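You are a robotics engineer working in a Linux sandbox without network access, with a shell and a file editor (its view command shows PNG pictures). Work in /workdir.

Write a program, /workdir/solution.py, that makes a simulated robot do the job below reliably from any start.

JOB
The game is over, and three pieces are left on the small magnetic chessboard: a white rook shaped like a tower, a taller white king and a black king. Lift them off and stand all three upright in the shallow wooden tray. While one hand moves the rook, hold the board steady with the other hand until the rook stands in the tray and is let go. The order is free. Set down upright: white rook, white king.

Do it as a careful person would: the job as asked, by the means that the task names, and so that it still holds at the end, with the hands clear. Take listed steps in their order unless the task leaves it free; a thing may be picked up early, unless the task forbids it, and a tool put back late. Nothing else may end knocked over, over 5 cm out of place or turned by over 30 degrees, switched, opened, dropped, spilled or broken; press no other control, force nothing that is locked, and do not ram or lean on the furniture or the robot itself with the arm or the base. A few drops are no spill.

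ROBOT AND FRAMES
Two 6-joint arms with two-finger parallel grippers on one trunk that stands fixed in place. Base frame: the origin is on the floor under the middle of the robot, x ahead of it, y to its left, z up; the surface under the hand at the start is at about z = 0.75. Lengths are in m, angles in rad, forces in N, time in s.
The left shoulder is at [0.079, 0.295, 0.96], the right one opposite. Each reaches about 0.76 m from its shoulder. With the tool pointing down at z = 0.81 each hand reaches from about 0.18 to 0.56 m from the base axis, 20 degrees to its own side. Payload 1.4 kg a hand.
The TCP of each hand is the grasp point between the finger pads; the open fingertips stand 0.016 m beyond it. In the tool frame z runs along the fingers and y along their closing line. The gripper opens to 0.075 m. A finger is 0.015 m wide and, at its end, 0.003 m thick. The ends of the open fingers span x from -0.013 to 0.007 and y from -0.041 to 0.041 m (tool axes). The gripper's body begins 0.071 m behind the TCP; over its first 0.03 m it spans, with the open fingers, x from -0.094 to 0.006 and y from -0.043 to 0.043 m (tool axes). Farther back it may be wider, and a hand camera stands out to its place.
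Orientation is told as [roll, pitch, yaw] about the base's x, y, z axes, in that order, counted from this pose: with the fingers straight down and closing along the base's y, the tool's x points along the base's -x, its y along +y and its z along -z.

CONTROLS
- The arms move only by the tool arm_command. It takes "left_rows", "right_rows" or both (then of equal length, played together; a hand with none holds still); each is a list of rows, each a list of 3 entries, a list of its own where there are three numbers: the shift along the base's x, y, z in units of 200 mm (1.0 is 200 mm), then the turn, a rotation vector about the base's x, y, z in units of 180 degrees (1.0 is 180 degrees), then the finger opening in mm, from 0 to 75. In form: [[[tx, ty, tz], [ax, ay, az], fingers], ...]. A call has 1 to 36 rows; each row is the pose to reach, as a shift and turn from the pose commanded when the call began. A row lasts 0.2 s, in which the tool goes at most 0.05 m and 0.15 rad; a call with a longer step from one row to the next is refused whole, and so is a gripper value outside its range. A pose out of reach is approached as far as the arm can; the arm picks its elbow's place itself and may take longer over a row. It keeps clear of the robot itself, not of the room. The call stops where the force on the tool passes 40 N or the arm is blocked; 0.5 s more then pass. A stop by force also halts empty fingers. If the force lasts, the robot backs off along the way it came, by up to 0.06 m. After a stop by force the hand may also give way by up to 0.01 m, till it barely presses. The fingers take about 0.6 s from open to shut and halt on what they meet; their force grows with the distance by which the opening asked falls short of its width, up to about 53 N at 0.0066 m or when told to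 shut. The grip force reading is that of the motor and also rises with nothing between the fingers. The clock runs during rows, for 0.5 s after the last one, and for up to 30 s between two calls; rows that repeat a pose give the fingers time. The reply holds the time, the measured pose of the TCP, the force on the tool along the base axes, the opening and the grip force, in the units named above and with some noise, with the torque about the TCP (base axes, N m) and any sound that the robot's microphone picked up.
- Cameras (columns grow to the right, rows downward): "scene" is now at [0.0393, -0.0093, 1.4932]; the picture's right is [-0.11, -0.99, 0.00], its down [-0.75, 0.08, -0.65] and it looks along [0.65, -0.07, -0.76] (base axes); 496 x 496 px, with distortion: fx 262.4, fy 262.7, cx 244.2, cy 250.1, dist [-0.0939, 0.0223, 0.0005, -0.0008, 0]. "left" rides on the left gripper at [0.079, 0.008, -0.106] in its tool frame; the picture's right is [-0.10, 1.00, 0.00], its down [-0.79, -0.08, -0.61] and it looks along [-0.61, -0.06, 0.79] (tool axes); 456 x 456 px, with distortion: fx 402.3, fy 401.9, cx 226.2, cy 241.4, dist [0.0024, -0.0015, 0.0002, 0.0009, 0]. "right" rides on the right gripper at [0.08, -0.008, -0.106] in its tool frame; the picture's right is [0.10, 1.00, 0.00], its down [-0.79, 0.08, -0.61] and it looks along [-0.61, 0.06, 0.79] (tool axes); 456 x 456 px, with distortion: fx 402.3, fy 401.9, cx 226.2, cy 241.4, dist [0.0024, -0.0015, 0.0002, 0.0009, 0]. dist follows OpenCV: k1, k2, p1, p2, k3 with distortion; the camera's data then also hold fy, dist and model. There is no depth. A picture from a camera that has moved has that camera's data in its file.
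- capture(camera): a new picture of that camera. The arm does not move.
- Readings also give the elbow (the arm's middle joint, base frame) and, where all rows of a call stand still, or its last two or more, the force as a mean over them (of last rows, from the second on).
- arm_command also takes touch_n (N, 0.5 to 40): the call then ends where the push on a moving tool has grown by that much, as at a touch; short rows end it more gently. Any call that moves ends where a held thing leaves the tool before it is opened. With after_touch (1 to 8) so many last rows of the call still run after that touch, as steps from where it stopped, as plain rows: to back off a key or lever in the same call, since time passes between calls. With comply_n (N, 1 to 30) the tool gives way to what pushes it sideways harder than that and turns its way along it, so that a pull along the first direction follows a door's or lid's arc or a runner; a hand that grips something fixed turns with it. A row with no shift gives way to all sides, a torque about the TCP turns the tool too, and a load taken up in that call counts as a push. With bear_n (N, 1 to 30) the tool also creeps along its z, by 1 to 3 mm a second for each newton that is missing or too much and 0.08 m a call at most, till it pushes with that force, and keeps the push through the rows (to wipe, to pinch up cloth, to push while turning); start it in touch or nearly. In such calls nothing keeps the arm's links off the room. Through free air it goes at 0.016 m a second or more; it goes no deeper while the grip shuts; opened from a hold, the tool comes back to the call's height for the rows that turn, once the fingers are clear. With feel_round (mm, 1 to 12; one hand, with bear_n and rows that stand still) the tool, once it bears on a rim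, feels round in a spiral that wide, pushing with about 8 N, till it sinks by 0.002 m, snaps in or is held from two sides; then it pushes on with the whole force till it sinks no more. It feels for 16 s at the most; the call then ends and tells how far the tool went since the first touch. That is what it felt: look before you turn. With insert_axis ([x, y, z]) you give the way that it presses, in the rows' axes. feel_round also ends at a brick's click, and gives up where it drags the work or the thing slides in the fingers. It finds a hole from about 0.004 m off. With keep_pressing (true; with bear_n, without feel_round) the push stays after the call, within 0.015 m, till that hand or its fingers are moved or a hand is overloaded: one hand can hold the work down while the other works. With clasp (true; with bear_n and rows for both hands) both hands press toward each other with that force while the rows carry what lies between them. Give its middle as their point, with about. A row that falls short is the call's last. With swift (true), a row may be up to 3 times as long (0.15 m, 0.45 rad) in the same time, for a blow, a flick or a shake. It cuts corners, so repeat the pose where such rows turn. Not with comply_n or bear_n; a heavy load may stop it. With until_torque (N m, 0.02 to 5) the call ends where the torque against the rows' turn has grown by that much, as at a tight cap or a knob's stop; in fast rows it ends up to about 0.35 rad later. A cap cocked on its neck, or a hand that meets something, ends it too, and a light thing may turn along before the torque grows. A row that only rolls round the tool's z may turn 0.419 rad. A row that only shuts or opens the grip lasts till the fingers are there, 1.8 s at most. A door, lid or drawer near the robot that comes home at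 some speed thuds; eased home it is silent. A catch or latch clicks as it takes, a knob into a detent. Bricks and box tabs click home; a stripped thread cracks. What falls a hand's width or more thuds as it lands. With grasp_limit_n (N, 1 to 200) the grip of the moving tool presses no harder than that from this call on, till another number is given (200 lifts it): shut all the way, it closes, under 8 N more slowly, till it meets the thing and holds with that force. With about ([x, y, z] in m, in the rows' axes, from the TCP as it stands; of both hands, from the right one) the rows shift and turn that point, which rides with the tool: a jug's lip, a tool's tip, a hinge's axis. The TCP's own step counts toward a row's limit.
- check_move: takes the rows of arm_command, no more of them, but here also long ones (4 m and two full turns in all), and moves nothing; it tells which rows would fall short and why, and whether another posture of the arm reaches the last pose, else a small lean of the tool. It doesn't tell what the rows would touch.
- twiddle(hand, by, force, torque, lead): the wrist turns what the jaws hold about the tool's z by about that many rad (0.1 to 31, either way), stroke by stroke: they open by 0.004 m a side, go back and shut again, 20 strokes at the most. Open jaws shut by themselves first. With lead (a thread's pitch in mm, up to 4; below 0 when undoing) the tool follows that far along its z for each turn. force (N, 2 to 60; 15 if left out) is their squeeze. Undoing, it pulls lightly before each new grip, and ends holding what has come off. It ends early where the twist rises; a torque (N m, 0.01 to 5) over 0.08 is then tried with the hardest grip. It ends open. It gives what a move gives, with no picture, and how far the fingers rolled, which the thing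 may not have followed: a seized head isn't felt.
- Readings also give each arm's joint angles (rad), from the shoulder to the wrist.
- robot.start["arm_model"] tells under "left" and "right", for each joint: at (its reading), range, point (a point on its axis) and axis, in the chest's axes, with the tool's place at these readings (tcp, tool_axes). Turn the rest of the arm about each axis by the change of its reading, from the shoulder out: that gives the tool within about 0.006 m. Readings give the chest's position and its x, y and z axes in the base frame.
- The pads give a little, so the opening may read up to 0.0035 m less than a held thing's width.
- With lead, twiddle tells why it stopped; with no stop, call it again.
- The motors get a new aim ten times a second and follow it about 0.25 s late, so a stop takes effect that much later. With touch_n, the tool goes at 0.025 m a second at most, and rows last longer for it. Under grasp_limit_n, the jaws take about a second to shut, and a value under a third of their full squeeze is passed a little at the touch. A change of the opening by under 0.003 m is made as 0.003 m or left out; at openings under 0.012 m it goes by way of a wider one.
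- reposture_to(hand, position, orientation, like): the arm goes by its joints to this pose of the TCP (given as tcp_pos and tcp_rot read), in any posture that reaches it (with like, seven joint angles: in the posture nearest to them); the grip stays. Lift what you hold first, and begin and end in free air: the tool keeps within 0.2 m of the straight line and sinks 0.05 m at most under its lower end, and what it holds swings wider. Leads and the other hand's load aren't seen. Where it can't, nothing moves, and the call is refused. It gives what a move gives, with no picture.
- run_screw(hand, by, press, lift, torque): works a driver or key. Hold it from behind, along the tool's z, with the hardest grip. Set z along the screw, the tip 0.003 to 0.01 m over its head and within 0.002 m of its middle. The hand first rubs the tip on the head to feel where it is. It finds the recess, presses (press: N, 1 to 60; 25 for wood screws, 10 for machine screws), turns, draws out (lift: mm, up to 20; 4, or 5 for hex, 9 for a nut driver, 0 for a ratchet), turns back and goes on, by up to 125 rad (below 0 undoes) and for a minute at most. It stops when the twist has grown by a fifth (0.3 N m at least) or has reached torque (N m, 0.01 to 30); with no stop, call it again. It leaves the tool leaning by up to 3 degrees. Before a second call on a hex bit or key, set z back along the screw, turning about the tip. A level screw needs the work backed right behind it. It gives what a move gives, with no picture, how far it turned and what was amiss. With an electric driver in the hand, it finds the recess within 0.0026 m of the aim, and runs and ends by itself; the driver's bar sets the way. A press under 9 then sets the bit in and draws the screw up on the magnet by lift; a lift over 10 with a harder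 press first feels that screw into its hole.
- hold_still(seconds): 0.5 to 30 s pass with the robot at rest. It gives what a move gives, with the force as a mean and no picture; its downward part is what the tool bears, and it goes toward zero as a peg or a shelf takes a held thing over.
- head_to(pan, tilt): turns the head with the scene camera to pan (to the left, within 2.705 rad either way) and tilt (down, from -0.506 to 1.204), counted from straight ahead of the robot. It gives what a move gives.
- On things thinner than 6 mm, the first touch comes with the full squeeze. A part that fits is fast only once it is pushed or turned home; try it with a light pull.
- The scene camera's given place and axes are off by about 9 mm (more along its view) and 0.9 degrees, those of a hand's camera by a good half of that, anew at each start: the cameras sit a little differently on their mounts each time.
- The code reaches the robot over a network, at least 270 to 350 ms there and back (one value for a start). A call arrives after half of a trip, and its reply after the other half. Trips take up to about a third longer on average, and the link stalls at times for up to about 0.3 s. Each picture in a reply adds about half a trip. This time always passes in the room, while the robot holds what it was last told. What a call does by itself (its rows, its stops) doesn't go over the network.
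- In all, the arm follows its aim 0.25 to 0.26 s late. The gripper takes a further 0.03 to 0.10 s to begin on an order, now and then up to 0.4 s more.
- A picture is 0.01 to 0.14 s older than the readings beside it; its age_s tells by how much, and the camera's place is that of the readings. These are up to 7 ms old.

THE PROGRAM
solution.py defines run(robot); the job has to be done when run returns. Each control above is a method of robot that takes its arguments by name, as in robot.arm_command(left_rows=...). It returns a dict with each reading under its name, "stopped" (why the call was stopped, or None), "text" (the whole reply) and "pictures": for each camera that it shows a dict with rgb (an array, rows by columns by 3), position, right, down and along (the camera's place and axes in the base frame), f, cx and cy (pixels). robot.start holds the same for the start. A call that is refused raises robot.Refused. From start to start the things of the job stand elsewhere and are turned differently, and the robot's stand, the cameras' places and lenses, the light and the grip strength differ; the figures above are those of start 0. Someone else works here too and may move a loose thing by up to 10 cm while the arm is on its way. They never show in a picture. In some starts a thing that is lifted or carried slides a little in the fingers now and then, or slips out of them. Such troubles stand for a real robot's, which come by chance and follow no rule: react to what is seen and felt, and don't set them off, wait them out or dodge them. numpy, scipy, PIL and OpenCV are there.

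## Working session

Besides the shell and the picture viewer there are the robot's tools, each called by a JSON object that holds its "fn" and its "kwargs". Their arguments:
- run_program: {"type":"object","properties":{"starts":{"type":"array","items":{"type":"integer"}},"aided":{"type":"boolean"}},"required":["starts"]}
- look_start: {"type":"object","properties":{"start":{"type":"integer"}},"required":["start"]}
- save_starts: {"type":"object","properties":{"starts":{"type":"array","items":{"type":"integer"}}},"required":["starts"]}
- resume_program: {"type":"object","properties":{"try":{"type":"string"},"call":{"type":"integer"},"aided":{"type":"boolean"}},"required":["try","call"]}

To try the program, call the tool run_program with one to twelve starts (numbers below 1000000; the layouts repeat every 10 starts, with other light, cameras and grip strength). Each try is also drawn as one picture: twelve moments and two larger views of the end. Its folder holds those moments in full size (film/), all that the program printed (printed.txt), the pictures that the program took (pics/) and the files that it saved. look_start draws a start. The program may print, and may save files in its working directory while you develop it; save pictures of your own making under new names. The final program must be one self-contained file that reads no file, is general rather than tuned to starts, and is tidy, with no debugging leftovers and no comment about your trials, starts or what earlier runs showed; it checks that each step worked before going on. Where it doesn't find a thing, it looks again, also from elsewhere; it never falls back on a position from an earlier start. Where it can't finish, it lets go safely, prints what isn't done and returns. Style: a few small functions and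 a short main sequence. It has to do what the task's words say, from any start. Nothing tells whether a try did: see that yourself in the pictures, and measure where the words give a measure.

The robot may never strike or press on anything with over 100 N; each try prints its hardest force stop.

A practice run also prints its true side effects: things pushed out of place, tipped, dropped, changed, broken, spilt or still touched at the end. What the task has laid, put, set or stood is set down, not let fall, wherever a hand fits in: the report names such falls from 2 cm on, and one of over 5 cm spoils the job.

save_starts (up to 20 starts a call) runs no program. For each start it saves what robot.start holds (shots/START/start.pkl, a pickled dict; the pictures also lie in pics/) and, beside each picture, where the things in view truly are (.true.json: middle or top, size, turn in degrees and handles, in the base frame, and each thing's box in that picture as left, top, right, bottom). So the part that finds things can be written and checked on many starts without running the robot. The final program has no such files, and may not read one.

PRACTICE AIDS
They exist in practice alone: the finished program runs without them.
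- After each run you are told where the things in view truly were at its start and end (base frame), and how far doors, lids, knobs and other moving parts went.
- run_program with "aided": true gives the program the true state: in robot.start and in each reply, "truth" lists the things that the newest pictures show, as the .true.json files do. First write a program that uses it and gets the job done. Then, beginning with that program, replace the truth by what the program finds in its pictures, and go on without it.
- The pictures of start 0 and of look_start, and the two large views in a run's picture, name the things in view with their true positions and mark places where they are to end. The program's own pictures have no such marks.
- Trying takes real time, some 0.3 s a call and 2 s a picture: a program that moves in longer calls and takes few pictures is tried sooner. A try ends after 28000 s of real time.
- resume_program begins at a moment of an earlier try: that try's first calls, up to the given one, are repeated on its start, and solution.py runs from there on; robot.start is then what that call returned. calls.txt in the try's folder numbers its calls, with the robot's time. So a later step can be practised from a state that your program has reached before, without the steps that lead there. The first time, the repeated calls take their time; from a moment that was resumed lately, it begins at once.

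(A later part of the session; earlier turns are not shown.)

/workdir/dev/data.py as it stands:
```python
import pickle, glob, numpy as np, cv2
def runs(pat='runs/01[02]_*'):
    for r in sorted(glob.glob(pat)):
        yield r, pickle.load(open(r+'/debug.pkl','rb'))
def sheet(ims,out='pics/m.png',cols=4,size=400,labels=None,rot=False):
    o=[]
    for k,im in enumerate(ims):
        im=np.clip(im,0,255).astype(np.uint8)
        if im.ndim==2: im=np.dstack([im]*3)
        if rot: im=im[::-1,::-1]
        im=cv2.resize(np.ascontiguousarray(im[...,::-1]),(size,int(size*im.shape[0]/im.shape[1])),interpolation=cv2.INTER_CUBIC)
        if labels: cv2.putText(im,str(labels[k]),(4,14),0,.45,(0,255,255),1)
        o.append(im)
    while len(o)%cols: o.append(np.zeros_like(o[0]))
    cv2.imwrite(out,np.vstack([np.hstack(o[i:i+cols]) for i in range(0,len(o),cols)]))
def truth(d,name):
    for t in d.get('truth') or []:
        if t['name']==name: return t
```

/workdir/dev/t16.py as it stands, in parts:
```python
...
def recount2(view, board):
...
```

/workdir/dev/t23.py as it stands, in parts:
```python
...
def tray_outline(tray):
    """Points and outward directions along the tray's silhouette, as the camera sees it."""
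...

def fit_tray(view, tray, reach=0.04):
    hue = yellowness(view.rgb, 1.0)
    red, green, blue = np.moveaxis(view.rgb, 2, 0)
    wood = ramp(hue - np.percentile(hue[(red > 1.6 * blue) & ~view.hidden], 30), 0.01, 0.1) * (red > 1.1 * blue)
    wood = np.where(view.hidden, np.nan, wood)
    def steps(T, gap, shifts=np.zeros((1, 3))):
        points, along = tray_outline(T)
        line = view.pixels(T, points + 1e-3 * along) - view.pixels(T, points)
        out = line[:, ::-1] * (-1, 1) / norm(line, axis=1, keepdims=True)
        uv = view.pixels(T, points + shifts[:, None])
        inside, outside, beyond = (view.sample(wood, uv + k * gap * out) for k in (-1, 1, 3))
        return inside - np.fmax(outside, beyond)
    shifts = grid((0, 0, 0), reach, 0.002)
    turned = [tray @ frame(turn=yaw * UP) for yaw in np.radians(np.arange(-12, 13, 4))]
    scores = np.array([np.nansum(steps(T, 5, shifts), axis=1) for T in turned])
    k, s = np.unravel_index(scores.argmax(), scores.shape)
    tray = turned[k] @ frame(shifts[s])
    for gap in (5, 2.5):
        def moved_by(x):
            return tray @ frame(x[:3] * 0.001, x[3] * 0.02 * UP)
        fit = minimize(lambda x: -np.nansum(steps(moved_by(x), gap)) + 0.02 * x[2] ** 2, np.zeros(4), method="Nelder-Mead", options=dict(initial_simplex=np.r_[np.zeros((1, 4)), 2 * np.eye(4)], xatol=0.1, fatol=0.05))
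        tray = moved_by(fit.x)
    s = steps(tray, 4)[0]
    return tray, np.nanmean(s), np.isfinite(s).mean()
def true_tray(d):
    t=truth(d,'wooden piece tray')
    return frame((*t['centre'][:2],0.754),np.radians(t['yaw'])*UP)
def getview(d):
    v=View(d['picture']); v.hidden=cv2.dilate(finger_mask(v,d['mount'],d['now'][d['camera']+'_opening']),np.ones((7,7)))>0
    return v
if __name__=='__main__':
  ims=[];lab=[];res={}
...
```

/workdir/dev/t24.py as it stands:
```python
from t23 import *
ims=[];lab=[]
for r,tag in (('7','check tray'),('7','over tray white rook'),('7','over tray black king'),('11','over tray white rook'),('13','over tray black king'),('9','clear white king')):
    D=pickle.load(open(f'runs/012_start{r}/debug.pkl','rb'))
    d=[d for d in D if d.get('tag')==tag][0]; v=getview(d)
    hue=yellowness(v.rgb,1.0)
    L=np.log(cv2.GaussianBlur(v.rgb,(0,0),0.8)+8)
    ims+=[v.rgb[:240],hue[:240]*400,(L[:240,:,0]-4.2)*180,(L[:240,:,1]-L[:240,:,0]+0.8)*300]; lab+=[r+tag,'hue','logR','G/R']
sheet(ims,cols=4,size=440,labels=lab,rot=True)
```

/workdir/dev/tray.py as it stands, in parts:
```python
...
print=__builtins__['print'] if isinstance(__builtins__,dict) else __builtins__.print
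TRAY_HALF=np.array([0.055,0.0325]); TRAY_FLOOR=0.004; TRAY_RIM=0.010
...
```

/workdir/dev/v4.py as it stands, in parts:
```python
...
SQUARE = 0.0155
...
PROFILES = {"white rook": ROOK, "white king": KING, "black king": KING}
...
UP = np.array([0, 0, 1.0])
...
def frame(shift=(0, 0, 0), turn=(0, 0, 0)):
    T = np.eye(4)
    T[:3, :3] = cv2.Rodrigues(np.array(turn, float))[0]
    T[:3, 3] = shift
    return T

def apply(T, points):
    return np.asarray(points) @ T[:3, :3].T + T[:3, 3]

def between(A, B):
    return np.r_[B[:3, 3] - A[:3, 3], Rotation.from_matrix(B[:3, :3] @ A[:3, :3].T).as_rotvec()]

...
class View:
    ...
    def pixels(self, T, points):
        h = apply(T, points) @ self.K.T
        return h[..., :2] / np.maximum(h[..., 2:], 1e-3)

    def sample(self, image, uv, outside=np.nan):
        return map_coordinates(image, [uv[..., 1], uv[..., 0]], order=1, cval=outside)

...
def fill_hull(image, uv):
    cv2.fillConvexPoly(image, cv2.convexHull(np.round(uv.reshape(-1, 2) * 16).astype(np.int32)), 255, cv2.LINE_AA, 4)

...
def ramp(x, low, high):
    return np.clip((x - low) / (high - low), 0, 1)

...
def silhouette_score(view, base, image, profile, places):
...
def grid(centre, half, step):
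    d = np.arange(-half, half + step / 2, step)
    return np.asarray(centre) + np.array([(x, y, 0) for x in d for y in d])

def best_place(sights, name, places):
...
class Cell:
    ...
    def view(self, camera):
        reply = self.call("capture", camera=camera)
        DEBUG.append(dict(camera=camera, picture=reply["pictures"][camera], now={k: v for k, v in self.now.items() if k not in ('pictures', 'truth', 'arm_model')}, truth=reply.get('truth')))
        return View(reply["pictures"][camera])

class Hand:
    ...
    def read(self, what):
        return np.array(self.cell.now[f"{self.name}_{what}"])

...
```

View /workdir/pics/m.png

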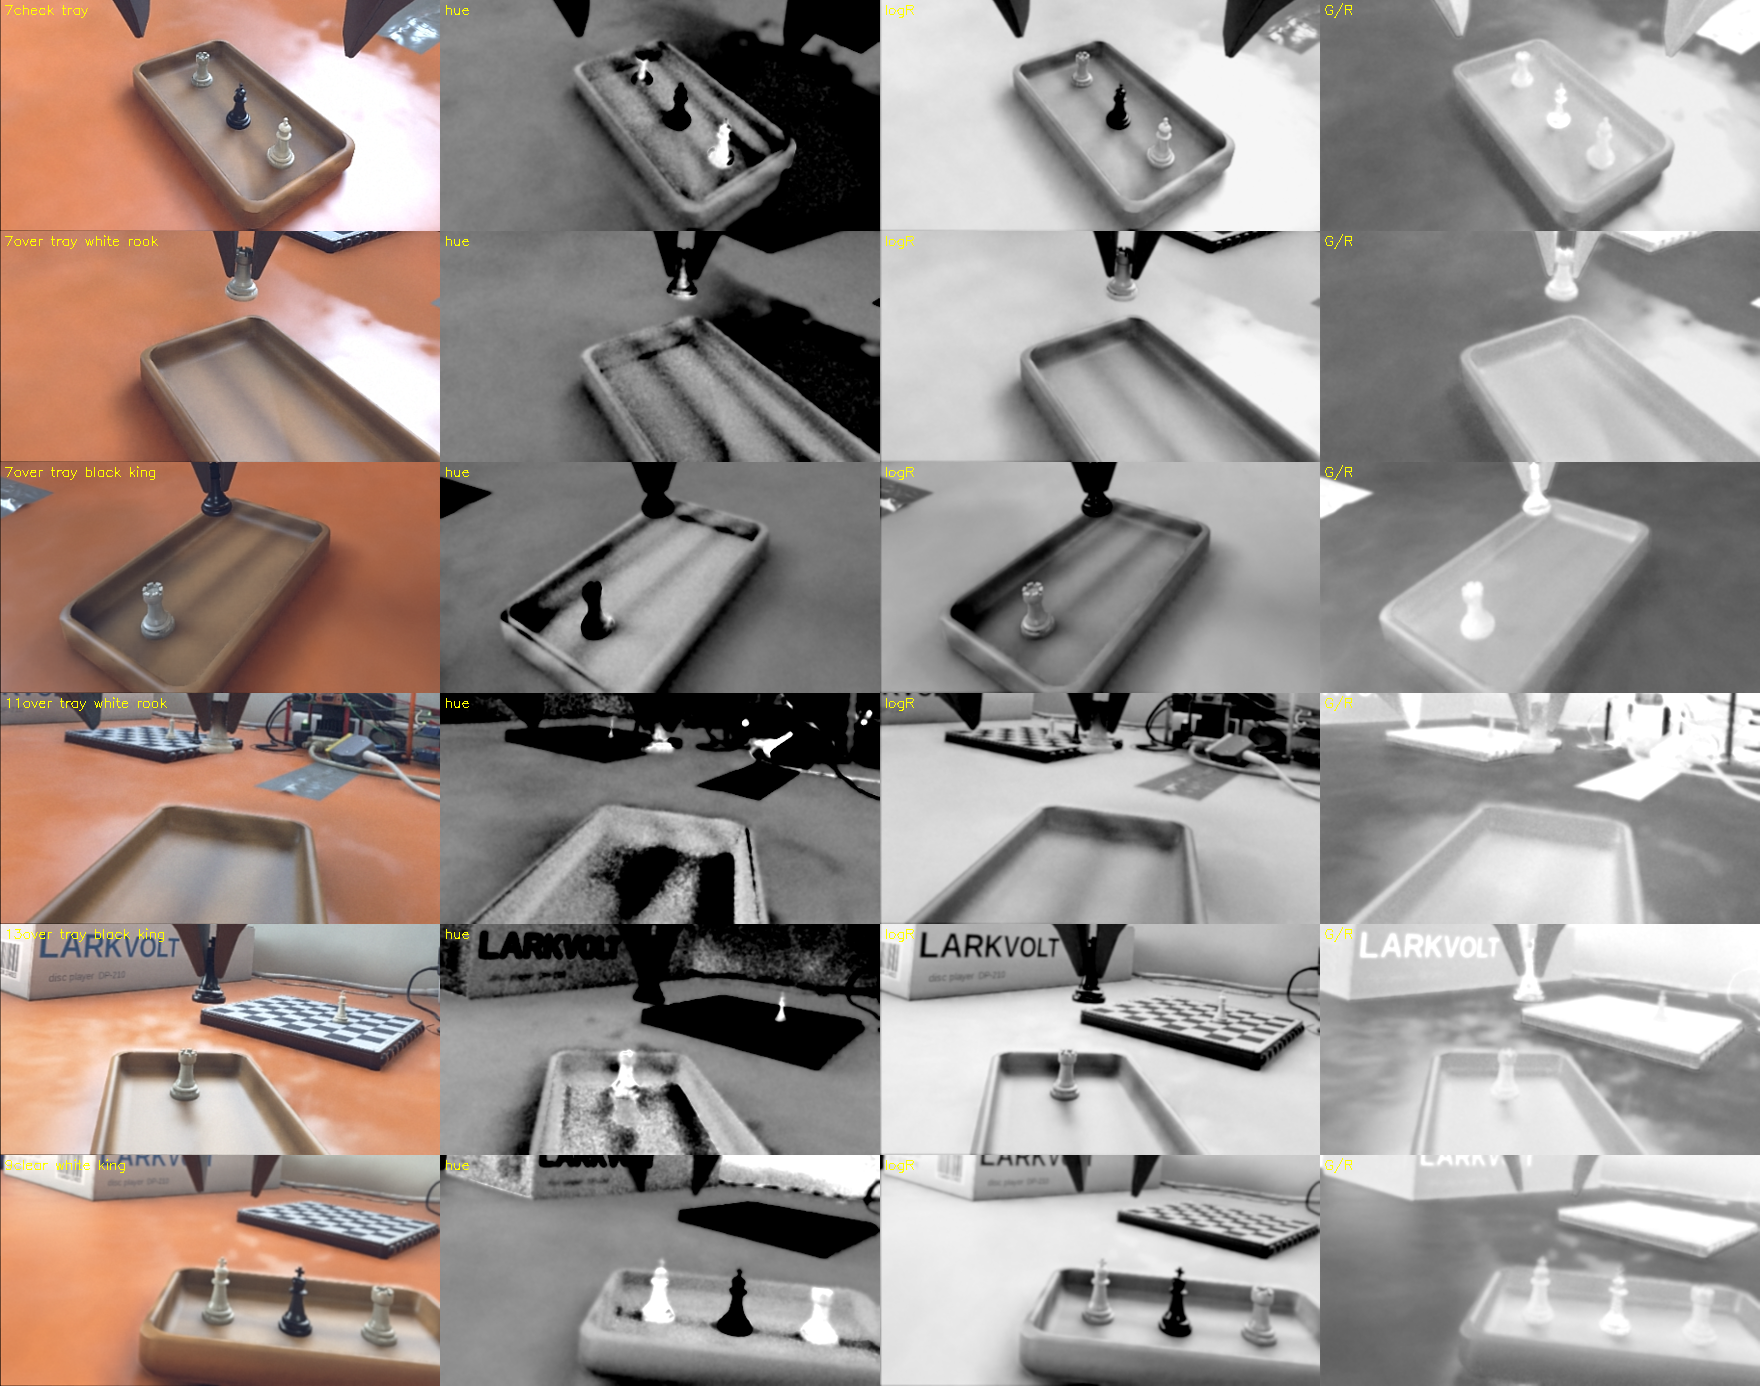

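```bash
cd /workdir && cat > dev/t25.py <<'E'
from t23 import *
fits=pickle.load(open('dev/trayfits.pkl','rb'))
rng=np.random.default_rng(0)
X=[];Y=[];Gp=[]
def feats(rgb,hidden):
    L=np.log(cv2.GaussianBlur(rgb,(0,0),0.8).clip(0)+8)
    red=L[...,0]-L[...,1]
    ok=(red>np.percentile(red[~hidden],85))&~hidden
    return L-np.median(L[ok],axis=0)
for r,D in runs('runs/012*'):
    for k,d in enumerate(D):
        if (r,k) not in fits: continue
        v=getview(d); T=fits[r,k]
        m=np.zeros(v.grey.shape,np.uint8); fill_hull(m,v.pixels(T,tray_outline(T)[0]))
        din=cv2.distanceTransform(m,cv2.DIST_L2,3); dout=cv2.distanceTransform(255-m,cv2.DIST_L2,3)
        F=feats(v.rgb,v.hidden)
        for mask,y in ((((din>4)&(din<25)),1),(((dout>6)&(dout<25)&~v.hidden),0)):
            f=F[mask]; f=f[rng.choice(len(f),400)]
            X.append(f);Y+=[y]*400;Gp+=[len(Gp)//800]*400
X=np.vstack(X);Y=np.array(Y);Gp=np.array(Gp)
def fit(model,x0):
    def loss(p):
        z=model(p,X); pr=1/(1+np.exp(-z.clip(-30,30)))
        return -np.log(0.02+np.where(Y>0,pr,1-pr)).mean()+1e-6*(p**2).sum()
    f=minimize(loss,x0,method='BFGS'); z=model(f.x,X)>0
    acc=np.array([(z==Y)[Gp==g].mean() for g in np.unique(Gp)])
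    print(f.x.round(1),'acc',acc.mean().round(3),np.sort(acc)[:6].round(2))
    return f.x
lin=lambda p,X:X@p[:3]+p[3]
fit(lin,np.array([-20,20,-5,-3.]))
fit(lambda p,X:np.minimum(lin(p[:4],X),lin(p[4:],X)),np.array([-20,20,0,-3.,-10,5,-3,0]))
fit(lambda p,X:X[:,:2]@p[:2]+p[2],np.array([-20,20,-3.]))
im=np.zeros((600,600,3),np.uint8)
for x,y in list(zip(X,Y))[::3]:
    cv2.circle(im,(int(400+x[0]*250),int(500-(x[1]-x[0])*600)),0,(0,255,0) if y else (0,0,255),-1)
cv2.imwrite('pics/m.png',im)
E
python3 dev/t25.py
```

```text
[-47.6  73.2 -36.3  -3.6] acc 0.936 [0.53 0.55 0.8  0.82 0.84 0.85]
[-57.1  74.5 -33.4  -5.8 -20.3  41.3 -22.6   2.1] acc 0.939 [0.53 0.55 0.78 0.86 0.86 0.89]
[-22.7  15.5  -4.9] acc 0.854 [0.52 0.54 0.63 0.67 0.7  0.74]
```

View /workdir/pics/m.png

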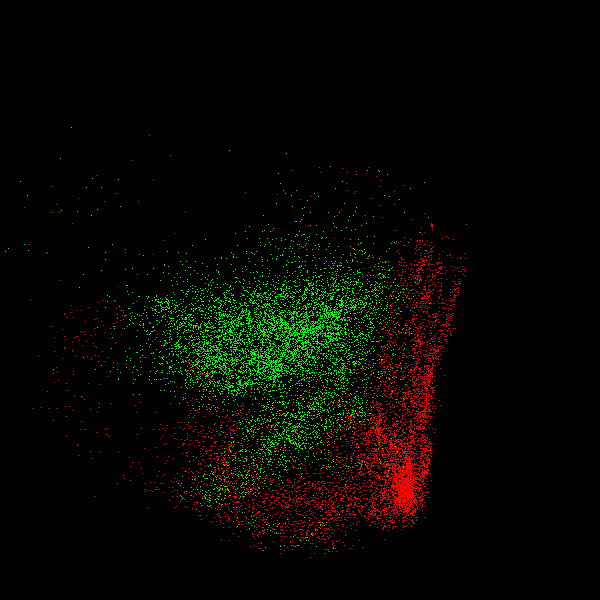

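```bash
cd /workdir && sed -i 's/    red=L\[...,0\]-L\[...,1\]/    red=rgb[...,0]-rgb[...,1]/' dev/t25.py && python3 dev/t25.py && python3 - <<'E'
s=open('dev/t23.py').read()
a=s.index("    hue = yellowness"); b=s.index("    def steps")
s=s[:a]+"    wood = np.where(view.hidden, np.nan, woodness(view.rgb))\n"+s[b:]
s=s.replace("def fit_tray","""def woodness(rgb):
    rgb = cv2.GaussianBlur(rgb, (0, 0), 0.8).clip(0)
    orange = rgb[..., 0] - rgb[..., 1]
    tone = np.log(rgb + 8) @ np.float32([-1.5, 2, -0.85])
    return ramp(tone - np.median(tone[orange > np.percentile(orange, 90)]), 0.05, 0.3) * (orange > 0)

def fit_tray""")
open('dev/t23.py','w').write(s)
s=open('dev/t24.py').read()
s=s.replace("ims+=[v.rgb[:240],hue[:240]*400,(L[:240,:,0]-4.2)*180,(L[:240,:,1]-L[:240,:,0]+0.8)*300]; lab+=[r+tag,'hue','logR','G/R']","ims+=[v.rgb[:240],woodness(v.rgb)[:240]*255]; lab+=[r+tag,'']")
open('dev/t24.py','w').write(s)
E
cp dev/trayfits.pkl dev/trayfits0.pkl; python3 dev/t23.py; cp pics/m.png pics/m2.png; python3 dev/t24.py
```

```text
[-48.3  74.9 -37.3  -3.8] acc 0.936 [0.53 0.56 0.81 0.86 0.86 0.87]
[-59.1  78.3 -35.3  -6.1 -22.8  46.5 -26.6   1.8] acc 0.94 [0.53 0.55 0.78 0.86 0.87 0.88]
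[-22.3  15.3  -4.8] acc 0.85 [0.52 0.54 0.63 0.68 0.68 0.74]
start1 rov 0.79/0.56 [3, -2, -3] 0 | rcl 0.59/0.56 [-3, -6, -1] 1 | lov 0.79/1.00 [-2, -7, 0] 1 | lcl 0.80/0.99 [-2, -7, 0] 1 | lov 0.69/1.00 [-3, -6, 1] 5 | lcl 0.73/1.00 [-2, -7, 0] 1 | rch 0.42/0.93 [-5, -1, -2] 1
start10 rov 0.85/0.72 [-2, 16, -1] -0 | rcl 0.86/0.77 [-1, 15, -1] -1 | lov 0.82/0.67 [2, 3, 0] 1 | lcl 0.88/0.67 [2, 3, -1] 1 | lov 0.82/0.57 [1, 4, 1] 2 | lcl 0.88/0.58 [2, 1, 0] 1 | rch 0.70/1.00 [-2, 16, -4] 0
start11 rov 0.67/0.60 [-5, -10, 0] 1 | rcl 0.82/0.60 [6, 0, -5] 1 | lov 0.76/1.00 [-3, -7, -1] 1 | lcl 0.75/1.00 [-3, -8, 0] 1 | lov 0.77/0.90 [-2, -7, 1] 1 | lcl 0.80/0.84 [-2, -8, 1] 1 | rch 0.69/0.97 [1, 2, -5] 1
start13 rov 0.84/0.58 [5, 2, -2] 0 | rcl 0.85/0.54 [5, 2, -2] 0 | rov 0.75/0.67 [6, 4, -1] 1 | rcl 0.76/0.69 [7, 5, -2] 1 | lov 0.65/0.96 [-3, -8, 0] 1 | lcl 0.69/0.82 [-2, -7, 0] 1 | rch 0.55/1.00 [6, 3, 0] 1
start2 rov 0.70/0.78 [7, -6, -1] 2 | rcl 0.70/0.71 [7, -6, -1] 2 | rov 0.68/0.92 [8, -6, -1] 2 | rcl 0.70/0.81 [7, -6, -1] 2 | lov 0.74/0.81 [0, -5, -2] 2 | lcl 0.87/0.75 [1, -5, -2] 2 | rch 0.81/0.98 [7, -4, 4] 2
start5 rov 0.79/0.77 [3, 3, -2] 3 | rcl 0.85/0.68 [3, 3, -2] 3 | rov 0.76/1.00 [2, 3, -3] 3 | rcl 0.77/0.98 [2, 3, -3] 2 | rov 0.75/0.83 [2, 1, -4] 4 | rcl 0.73/0.81 [2, 1, -4] 3 | rch 0.77/1.00 [0, 5, -2] 3
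start6 rov 0.78/0.61 [2, 11, -5] 0 | rcl 0.86/0.59 [2, 12, -6] 0 | lov 0.69/1.00 [0, -2, 0] -1 | lcl 0.76/0.94 [1, -1, 0] -1 | lov 0.68/1.00 [1, -2, 0] -1 | lcl 0.70/0.99 [2, -2, 0] -1 | rch 0.63/1.00 [0, 8, -4] -0
start7 rov 0.82/0.58 [1, 1, -4] 1 | rcl 0.87/0.57 [2, 1, -4] 1 | lov 0.67/0.88 [3, -1, 0] 4 | lcl 0.75/0.83 [3, -2, 0] 4 | lov 0.77/0.66 [1, -3, 1] 4 | lcl 0.78/0.67 [4, -7, -1] 5 | rch 0.68/1.00 [0, 2, -5] 1
start8 rov 0.74/0.88 [-4, 15, -2] -0 | rcl 0.78/0.86 [-4, 15, -2] -0 | rov 0.68/0.96 [-3, 16, -3] 0 | rcl 0.71/0.95 [-2, 16, -3] -0
start9 rov 0.55/0.91 [6, 2, -5] 0 | rcl 0.49/0.78 [-4, -4, 1] 1 | rov 0.58/0.78 [-5, -4, 1] 0 | rcl 0.53/0.81 [-4, -3, 0] 1 | rov 0.66/0.70 [6, 1, -2] 0 | rcl 0.57/0.74 [12, 7, -5] -0 | rch 0.65/1.00 [6, -1, 0] 0
0.1412954330444336
```

View /workdir/pics/m.png

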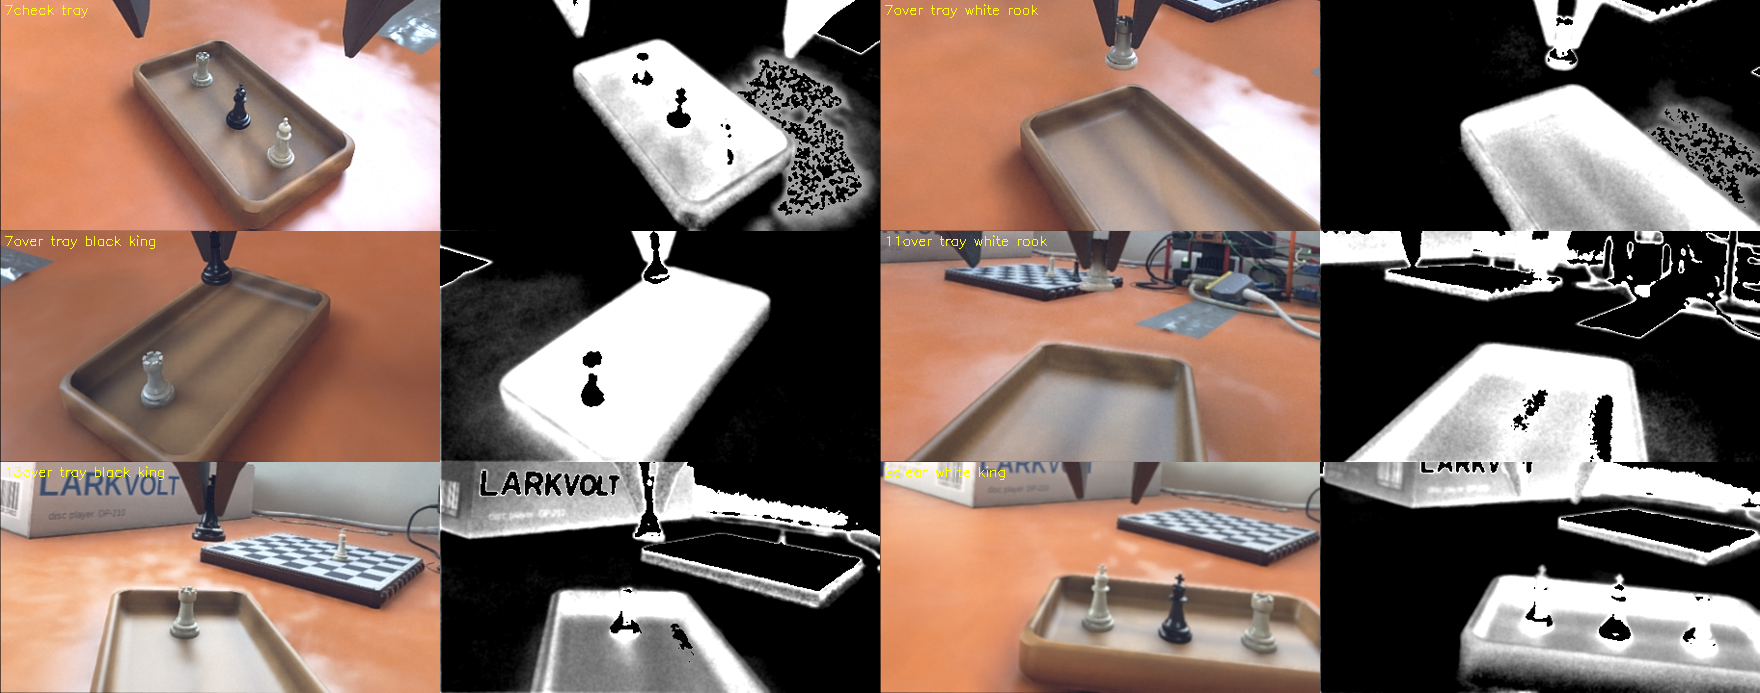

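```bash
cd /workdir && cat > dev/t26.py <<'E'
from t23 import *
def fit_edges(view, pose, image, points, across, along, level=0):
    """Refine a pose till the image rises across each model edge. Returns the pose, the edges met, and those in view."""
    t, s = np.linspace(-1, 1, 21), np.linspace(-1, 1, 5)
    patches = points[:, None, None] + t[:, None, None] * across[:, None, None] + s[:, None] * along[:, None, None]
    image = np.where(view.hidden, np.nan, image)
    for slack in (2.0, 1.0, 0.5, 0.3, 0.3):
        slope = np.diff(view.sample(image, view.pixels(pose, patches)).mean(2))
        rise = slope.sum(1)
        clean = (rise > 20) & (abs(slope).sum(1) < 1.35 * rise)
        if clean.sum() < 20:
            return pose, 0, 1
        weight = slope[clean].clip(0) ** 2
        offset = weight @ (t[1:] + t[:-1]) / 2 / weight.sum(1)
        seen = view.pixels(pose, points[clean] + offset[:, None] * across[clean])
        def misfit(x):
            T = pose @ frame(x[:3], x[3:])
            at = view.pixels(T, points[clean])
            line, miss = view.pixels(T, points[clean] + 0.2 * along[clean]) - at, seen - at
            return (line[:, 0] * miss[:, 1] - line[:, 1] * miss[:, 0]) / norm(line, axis=1)
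        free = np.eye(6)[[0, 1, 2, 5]] if level else np.eye(6)
        free = free * ([1e-3] * 3 + [1e-2] * 3)
        fit = least_squares(lambda x: misfit(x @ free), np.zeros(len(free)), loss="cauchy", f_scale=slack*(3 if level else 1))
        x = fit.x @ free
        pose = pose @ frame(x[:3], x[3:])
    return pose, (abs(fit.fun) < (2.5 if level else 0.8)).sum(), np.isfinite(rise).sum()

NEAR=-0.001
def tray_outline(tray):
    a = np.linspace(0, 2 * np.pi, 96, endpoint=False)
    ring = np.c_[np.cos(a), np.sin(a)]
    ring = ring / abs(ring).max(1, keepdims=True) * TRAY_HALF
    core = ring.clip(0.009 - TRAY_HALF, TRAY_HALF - 0.009)
    out = (ring - core) / norm(ring - core, axis=1, keepdims=True)
    ring = core + 0.009 * out
    near = ((inv(tray)[:2, 3] - ring) * out).sum(1) > 0
    return np.c_[ring, np.where(near, NEAR, 0.009)], 0.003 * np.c_[out, np.where(near, -1, 1)], 0.001 * np.c_[-out[:, 1], out[:, 0], 0 * a]

def locate_tray(view, tray, reach=0.04):
    table = 100 * (1 - woodness(view.rgb))
    shifts = grid((0, 0, 0), reach, 0.003)
    best = (-np.inf, tray)
    for yaw in np.radians(np.arange(-12, 13, 4)):
        T = tray @ frame(turn=yaw * UP)
        points, across, _ = tray_outline(T)
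        inside, outside, beyond = (view.sample(np.where(view.hidden, np.nan, table), view.pixels(T, points + k * across + shifts[:, None])) for k in (-0.8, 0.8, 2))
        score = np.nansum(np.fmin(outside, beyond) - inside, axis=1)
        if score.max() > best[0]:
            best = (score.max(), T @ frame(shifts[score.argmax()]))
    return fit_edges(view, best[1], table, *tray_outline(best[1]), level=1)
if __name__=='__main__':
  ims=[];lab=[];res={}
  for r,D in runs('runs/012*'):
    TT=true_tray(D[0]); line=[]
    for k,d in enumerate(D):
        tag=d.get('tag','')
        if not tag.startswith(('over','clear','check')): continue
        v=getview(d); cam=d['pose']@inv(d['mount'])
        t0=time.time()
        T,s,vis=locate_tray(v,inv(cam)@TT@frame((0.01,-0.012,0),0.08*UP))
        res[r,k]=T
        e=between(TT,cam@T)
        line.append(f"{d['camera'][0]}{tag[:2]} {s}/{vis} {(e[:3]*1000).round().astype(int).tolist()} {np.degrees(e[5]):.0f}".replace(', ',','))
        im=v.rgb.astype(np.uint8).copy()
        for p in v.pixels(T,tray_outline(T)[0]): cv2.circle(im,tuple(np.round(p).astype(int).clip(-999,999)),1,(0,255,0),-1)
        ims.append(im[:260]); lab.append(r[9:]+' '+tag)
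    print(r[9:],' | '.join(line))
  print(time.time()-t0)
  pickle.dump(res,open('dev/trayfits.pkl','wb'))
  sheet(ims[::3][:30],cols=5,size=360,labels=lab[::3],rot=True)
E
python3 dev/t26.py
```

```text
start1 rov 48/52 [7,0,-5] 0 | rcl 41/54 [7,1,-5] -0 | lov 89/91 [-2,-7,0] 1 | lcl 83/85 [-2,-7,0] 1 | lov 84/89 [-1,-6,0] 1 | lcl 84/93 [-1,-7,-1] 0 | rch 58/91 [4,3,-8] 0
start10 rov 55/67 [-2,16,-1] 0 | rcl 64/71 [-1,15,-2] -1 | lov 57/64 [4,1,-2] 1 | lcl 62/63 [4,1,-2] 1 | lov 49/55 [4,1,-2] 1 | lcl 52/55 [4,0,-1] 1 | rch 72/96 [-1,16,-5] 0
start11 rov 57/59 [5,-1,-5] 1 | rcl 51/55 [5,-1,-5] 1 | lov 72/93 [-3,-7,-1] 1 | lcl 67/91 [-3,-8,0] 1 | lov 68/79 [-1,-8,0] 1 | lcl 61/71 [-1,-8,1] 1 | rch 78/85 [1,2,-6] 1
start13 rov 50/53 [6,3,-2] -0 | rcl 41/50 [6,3,-3] 0 | rov 44/62 [12,7,-4] 0 | rcl 46/64 [12,8,-4] 0 | lov 59/79 [-2,-9,0] 1 | lcl 55/67 [-1,-8,0] 2 | rch 49/96 [13,7,-5] 1
start2 rov 52/68 [7,-6,-1] 2 | rcl 47/61 [7,-6,-1] 3 | rov 54/79 [8,-6,-1] 2 | rcl 53/72 [7,-6,-1] 2 | lov 59/72 [1,-5,-1] 2 | lcl 65/71 [0,-5,-2] 2 | rch 80/92 [7,-3,4] 2
start5 rov 63/65 [3,3,-2] 3 | rcl 59/59 [3,3,-2] 3 | rov 75/93 [1,2,-3] 3 | rcl 75/82 [1,3,-3] 3 | rov 66/78 [2,1,-4] 3 | rcl 52/53 [1,1,-3] 3 | rch 89/96 [0,5,-2] 3
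start6 rov 47/56 [1,10,-4] -0 | rcl 44/54 [-2,8,-2] -0 | lov 80/91 [0,-1,0] -1 | lcl 83/85 [0,-1,0] -1 | lov 83/96 [1,-2,0] -1 | lcl 79/93 [2,-2,0] -1 | rch 69/95 [1,8,-5] -0
start7 rov 45/55 [3,4,-6] 1 | rcl 48/53 [3,3,-5] 1 | lov 56/76 [4,0,1] 7 | lcl 62/75 [4,-2,0] 6 | lov 57/62 [3,-5,-1] 5 | lcl 59/62 [3,-5,0] 5 | rch 81/93 [1,3,-5] 1
start8 rov 66/81 [-3,16,-3] -2 | rcl 74/81 [-4,16,-3] -1 | rov 67/90 [-1,19,-5] -1 | rcl 67/89 [-1,18,-5] -1
start9 rov 50/87 [9,3,-4] -1 | rcl 51/85 [9,4,-4] -0 | rov 68/75 [7,0,-4] -1 | rcl 66/76 [6,0,-4] -0 | rov 49/54 [7,0,-2] -1 | rcl 51/62 [13,6,-5] -1 | rch 84/96 [8,0,-1] -0
0.09585905075073242
```

```bash
cd /workdir && cat > dev/t27.py <<'E'
from t26 import *
fits=pickle.load(open('dev/trayfits.pkl','rb'))
def loose_evidence(view):
    rgb = np.log(cv2.GaussianBlur(view.rgb, (0, 0), 0.8).clip(0) + 8)
    bar = np.ones((1, 61), np.uint8)
    grey = ramp(cv2.morphologyEx(rgb[..., 1] - rgb[..., 0], cv2.MORPH_TOPHAT, bar), 0.03, 0.12)
    dark = ramp(cv2.morphologyEx(rgb[..., 0], cv2.MORPH_BLACKHAT, bar), 0.3, 0.6)
    return {"white": np.where(view.hidden, 0, 2 * grey * (1 - dark) - 1), "black": np.where(view.hidden, 0, 2 * grey * dark - 1)}
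if __name__=='__main__':
  ims=[];lab=[]
  for r,D in runs('runs/012*'):
    TT=true_tray(D[0]); line=[]
    for k,d in enumerate(D):
        tag=d.get('tag','')
        if not tag.startswith(('clear','check')): continue
        v=getview(d); T=fits[r,k]; ev=loose_evidence(v)
        for name in PROFILES:
            if not (tag.endswith(name) or tag.startswith('check')): continue
            p=apply(inv(TT),truth(d,name)['centre'])*[1,1,0]
            s,q=best_place([(v,T,ev)],name,grid(p,0.012,0.002))
            n=silhouette_score(v,T,ev['white'],PROFILES[name],q[None])[1]
            line.append(f"{tag[:2]}{name[0]+name[6]} {s*280/n:.2f} {((q-p)[:2]*1000).round().astype(int).tolist()}".replace(', ',','))
        if tag in('check tray','clear white king'):
            ims+=[v.rgb[:240],np.dstack([ev['white']+1,ev['white']+1,ev['black']+1])[:240]*127]; lab+=[r[9:],'']
    print(r[9:],' | '.join(line))
  sheet(ims,cols=6,size=300,labels=lab,rot=True)
E
python3 dev/t27.py
```

```text
start1 clwr 0.45 [-6,-2] | clbk 0.68 [-1,0] | clwk 0.97 [0,1] | chwr 0.54 [-3,-1] | chwk -0.08 [0,-1] | chbk 0.04 [-1,-1]
start10 clwr 0.46 [1,0] | clbk 0.73 [0,0] | clwk 0.97 [1,0] | chwr 0.44 [2,-1] | chwk 0.18 [0,0] | chbk 0.39 [0,0]
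start11 clwr 0.46 [-4,-2] | clbk 0.64 [0,1] | clwk 0.93 [1,0] | chwr 0.29 [-3,-1] | chwk 0.50 [0,0] | chbk 0.21 [-1,0]
start13 clwr 0.81 [-2,0] | clbk -0.29 [2,0] | clwk 0.92 [0,1] | chwr 0.13 [-4,0] | chwk -0.28 [3,0] | chbk 0.07 [1,0]
start2 clwr 0.93 [0,1] | clbk 0.64 [0,0] | clwk 0.99 [0,0] | chwr 0.96 [0,0] | chwk 0.94 [0,1] | chbk 0.54 [0,0]
start5 clwr 0.98 [-1,0] | clbk 0.77 [-1,0] | clwk 0.99 [0,0] | chwr 0.96 [0,0] | chwk 0.98 [0,0] | chbk 0.73 [-1,0]
start6 clwr 0.90 [-1,-1] | clbk 0.75 [0,0] | clwk 0.87 [0,0] | chwr 0.76 [-1,0] | chwk 0.39 [14,14] | chbk 0.49 [1,0]
start7 clwr 0.28 [-1,1] | clbk 0.79 [0,-1] | clwk 0.95 [-1,0] | chwr 0.88 [-1,0] | chwk 0.64 [1,0] | chbk 0.58 [0,0]
start8 clwr 0.57 [-1,0] | clbk 0.65 [1,0]
start9 clwr 0.68 [0,2] | clbk 0.24 [1,-1] | clwk 0.57 [1,-10] | chwr 0.54 [0,-2] | chwk 0.80 [2,-2] | chbk 0.25 [1,0]
```

View /workdir/pics/m.png

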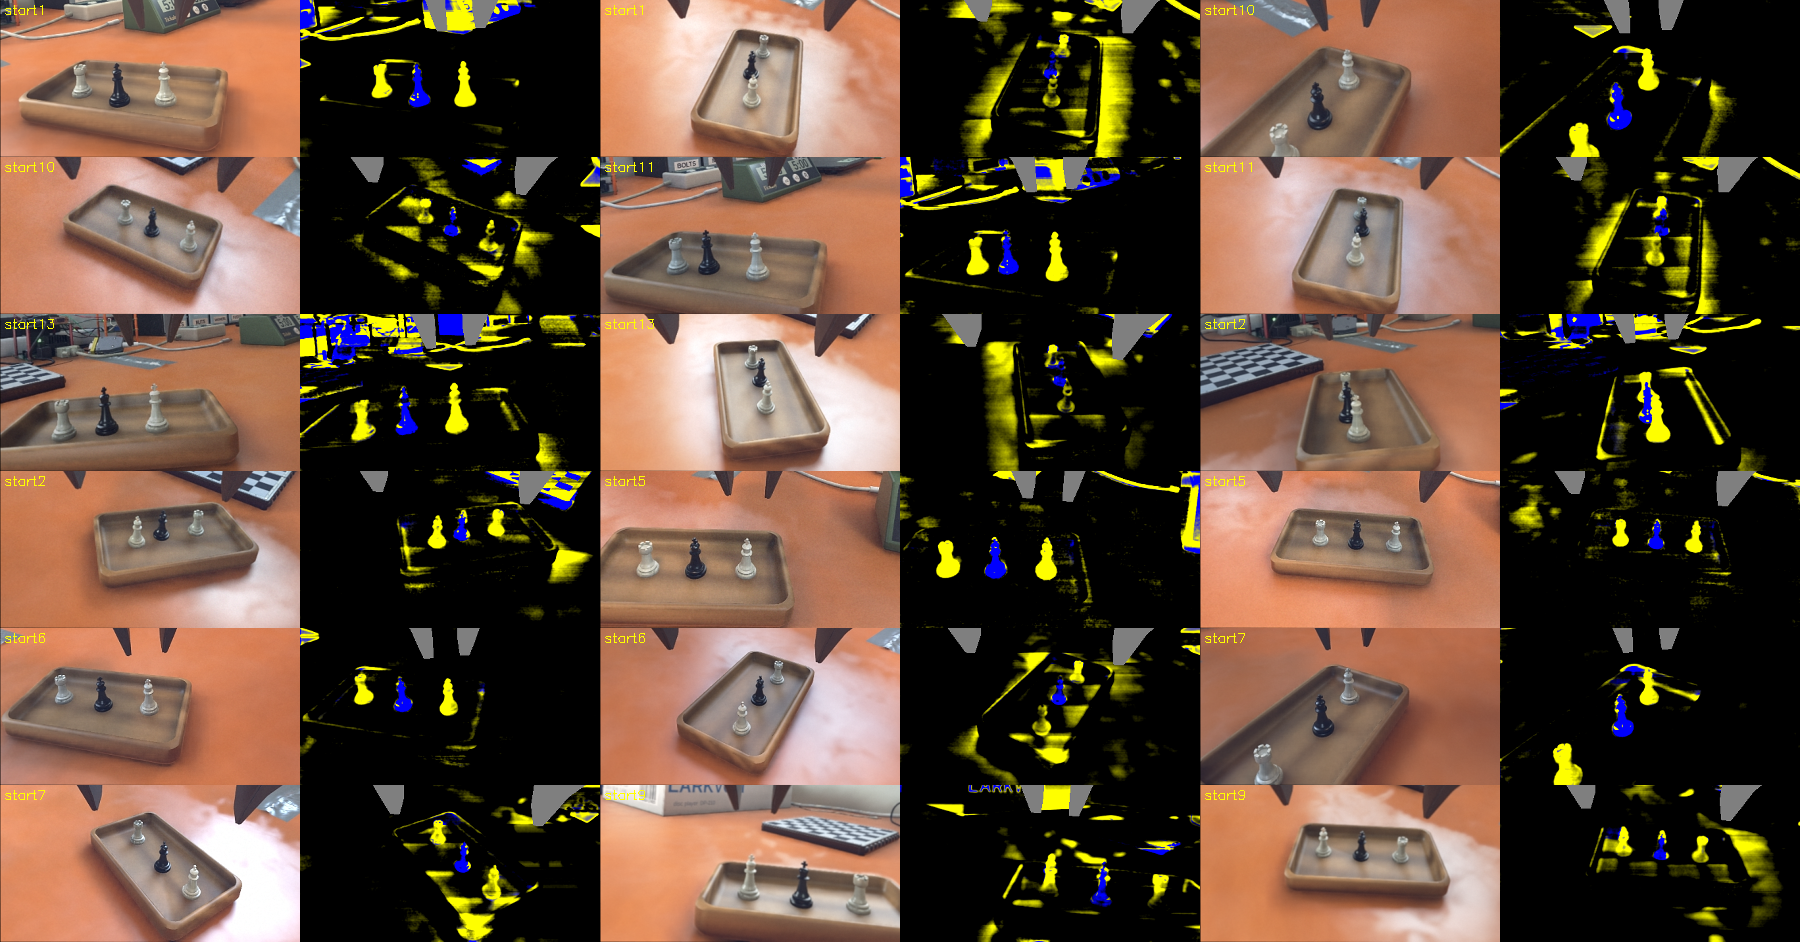

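```bash
cd /workdir && cat > dev/t28.py <<'E'
from t26 import *
fits=pickle.load(open('dev/trayfits.pkl','rb'))
def outline_score(view, base, profile, feet, axis=UP):
    rays = feet + axis * profile[-1, 0] / 2 - inv(base)[:3, 3]
    rays /= norm(rays, axis=1, keepdims=True)
    rights = np.cross(rays, axis)
    rights /= norm(rights, axis=1, keepdims=True)
    dip = max(abs(rays.mean(0) @ axis), 0.1)
    z = np.linspace(0, profile[-1, 0], 48)
    b = np.linspace(-0.002 * dip, 0.92 * z[-1] * np.sqrt(1 - dip ** 2), 20)
    width = np.sqrt((np.interp(z, *profile.T) ** 2 - ((b[:, None] - z * np.sqrt(1 - dip ** 2)) / dip) ** 2).max(1))
    spine = feet[:, None] + b[:, None] * np.cross(rights, rays)[:, None]
    colour = np.log(cv2.GaussianBlur(view.rgb, (0, 0), 0.6).clip(0) + 15).astype(np.float32)
    colour = colour + 2 * (colour - colour.mean(2, keepdims=True))
    def at(offset):
        uv = view.pixels(base, spine + offset[:, None] * rights[:, None]).astype(np.float32)
        return cv2.remap(colour, uv, None, cv2.INTER_LINEAR, borderMode=cv2.BORDER_REPLICATE)
    flanks = []
    for side in (-1, 1):
        inner, outer, beyond = (at(side * (width + d)) for d in (-0.0008, 0.0008, 0.0024))
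        flanks.append(ramp(norm(inner - outer, axis=2) - norm(outer - beyond, axis=2), 0.03, 0.2))
    return np.minimum(*flanks).mean(1)
if __name__=='__main__':
  ims=[];lab=[]
  for r,D in runs('runs/012*'):
    TT=true_tray(D[0]); line=[];neg=[]
    for k,d in enumerate(D):
        tag=d.get('tag','')
        if not tag.startswith(('clear','check','over')): continue
        v=getview(d); T=fits[r,k]
        for name in PROFILES:
            if not (tag.endswith(name) or tag.startswith('check')): continue
            p=apply(inv(TT),truth(d,name)['centre'])*[1,1,0]
            G=grid(p,0.010,0.0005)
            s=outline_score(v,T,PROFILES[name],G); q=G[s.argmax()]
            if tag.startswith('over'): neg.append(round(float(s.max()),2)); continue
            line.append(f"{tag[:2]}{name[0]+name[6]} {s.max():.2f} {((q-p)[:2]*1000).round().astype(int).tolist()}".replace(', ',','))
    print(r[9:],' | '.join(line),'NEG',neg)
E
python3 dev/t28.py
```

```text
start1 clwr 0.85 [-1,-1] | clbk 1.00 [0,-1] | clwk 0.88 [0,2] | chwr 0.54 [4,0] | chwk 0.56 [0,0] | chbk 0.95 [-1,-1] NEG [0.03, 0.01, 0.01]
start10 clwr 0.67 [1,1] | clbk 1.00 [0,0] | clwk 0.88 [1,1] | chwr 0.54 [2,-1] | chwk 0.59 [1,-1] | chbk 1.00 [-1,1] NEG [0.03, 0.02, 0.04]
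start11 clwr 0.78 [-1,-1] | clbk 1.00 [0,0] | clwk 0.88 [1,1] | chwr 0.52 [10,3] | chwk 0.64 [0,0] | chbk 0.99 [-1,0] NEG [0.03, 0.08, 0.01]
start13 clwr 0.95 [-1,0] | clbk 0.93 [3,0] | clwk 0.89 [0,2] | chwr 0.55 [5,-1] | chwk 0.38 [7,-1] | chbk 0.91 [0,1] NEG [0.01, 0.33, 0.02]
start2 clwr 1.00 [1,1] | clbk 1.00 [-1,-2] | clwk 0.85 [0,0] | chwr 0.56 [2,3] | chwk 0.86 [1,2] | chbk 1.00 [1,0] NEG [0.02, 0.02, 0.34]
start5 clwr 1.00 [-1,0] | clbk 1.00 [-1,0] | clwk 0.95 [0,1] | chwr 1.00 [0,0] | chwk 0.92 [0,0] | chbk 1.00 [0,0] NEG [0.01, 0.01, 0.02]
start6 clwr 0.98 [0,0] | clbk 1.00 [0,0] | clwk 0.95 [1,0] | chwr 0.70 [0,0] | chwk 0.77 [1,0] | chbk 1.00 [1,0] NEG [0.02, 0.01, 0.01]
start7 clwr 0.50 [-1,1] | clbk 1.00 [-1,-2] | clwk 0.72 [0,0] | chwr 0.58 [-3,1] | chwk 0.72 [0,1] | chbk 1.00 [-1,1] NEG [0.06, 0.06, 0.07]
start8 clwr 0.58 [-2,1] | clbk 1.00 [1,0] NEG [0.01, 0.02]
start9 clwr 0.63 [0,1] | clbk 0.90 [1,1] | clwk 0.56 [0,3] | chwr 0.50 [-1,-3] | chwk 0.62 [1,0] | chbk 1.00 [1,1] NEG [0.0, 0.07, 0.02]
```

```bash
cd /workdir && cat > dev/t29.py <<'E'
from t26 import *
from t16 import recount2
def outline_score(view, base, name, feet, axis=UP, debug=False):
    profile=PROFILES[name]
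    rays = feet + axis * profile[-1, 0] / 2 - inv(base)[:3, 3]
    rays /= norm(rays, axis=1, keepdims=True)
    rights = np.cross(rays, axis)
    rights /= norm(rights, axis=1, keepdims=True)
    dip = max(abs(rays.mean(0) @ axis), 0.1)
    z = np.linspace(0, profile[-1, 0], 48)
    b = np.linspace(-0.004 * dip, 0.92 * z[-1] * np.sqrt(1 - dip ** 2), 20)
    width = np.sqrt((np.interp(z, *profile.T) ** 2 - ((b[:, None] - z * np.sqrt(1 - dip ** 2)) / dip) ** 2).max(1))
    spine = feet[:, None] + b[:, None] * np.cross(rights, rays)[:, None]
    colour = np.log((cv2.GaussianBlur(view.rgb, (0, 0), 0.6).clip(0) + 15)/(np.median(view.grey)+15)).astype(np.float32)
    colour = colour + 2 * (colour - colour.mean(2, keepdims=True))
    def at(offset):
        uv = view.pixels(base, spine + offset[:, None] * rights[:, None]).astype(np.float32)
        return cv2.remap(colour, uv, None, cv2.INTER_LINEAR, borderMode=cv2.BORDER_REPLICATE)
    flanks = []
    for side in (-1, 1):
        inner, outer, beyond = (at(side * (width + d)) for d in (-0.0008, 0.0008, 0.0024))
        flanks.append(ramp(norm(inner - outer, axis=2) - norm(outer - beyond, axis=2), 0.03, 0.2))
    core=at(0*width)
    if debug: return core
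    light=core.mean(2)
    tone=ramp(light,-0.7,-0.4) if name.startswith('white') else 1-ramp(light,-0.6,-0.3)
    return (np.minimum(*flanks)*tone).mean(1)
TRUE={'white rook':(-.054,-.054,0),'black king':(-.008,-.054,0),'white king':(-.008,-.023,0)}
if __name__=='__main__':
  for r,D in runs('runs/012*'):
    for k,d in enumerate(D):
        tag=d.get('tag','')
        if 'board' not in d or not tag.startswith(('survey','hover w','hover b')): continue
        if D[min(k+1,len(D)-1)].get('tag')==tag: continue
        v=getview(d); s,_=recount2(v,d['board']); T=d['board']@frame((s[0][1]*SQUARE,s[0][2]*SQUARE,0))
        line=[]
        for name in PROFILES:
            if not (tag.endswith(name) or tag=='survey'): continue
            p=np.array(TRUE[name])
            G=grid((0,0,0),0.062,0.001)
            s=outline_score(v,T,name,G)
            near=norm(G-p,axis=1)<0.004
            far=np.min([norm(G-TRUE[n],axis=1) for n in PROFILES if n[:5]==name[:5]],axis=0)>0.010
            q=G[near][s[near].argmax()]
            other=[n for n in PROFILES if n!=name and n[:5]==name[:5]]
            o=f" sw{s[norm(G-TRUE[other[0]],axis=1)<0.008].max():.2f}" if other and tag=='survey' else ''
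            core=outline_score(v,T,name,q[None],debug=True)[0].mean(1)
            line.append(f"{name[0]+name[6]} {s[near].max():.2f}/{s[far].max():.2f}{o} {((q-p)[:2]*1000).round().astype(int).tolist()} L{np.median(core):.1f}".replace(', ',','))
        print(('\n'+r[9:] if k==3 else '')+' '+d['camera'][0]+tag[0],' '.join(line),end=' |')
E
python3 dev/t29.py
```

```text
Traceback (most recent call last):
  File "/workdir/dev/t29.py", line 2, in <module>
    from t16 import recount2
  File "/workdir/dev/t16.py", line 5, in <module>
    print=__builtins__.print
          ^^^^^^^^^^^^^^^^^^
AttributeError: 'dict' object has no attribute 'print'
```

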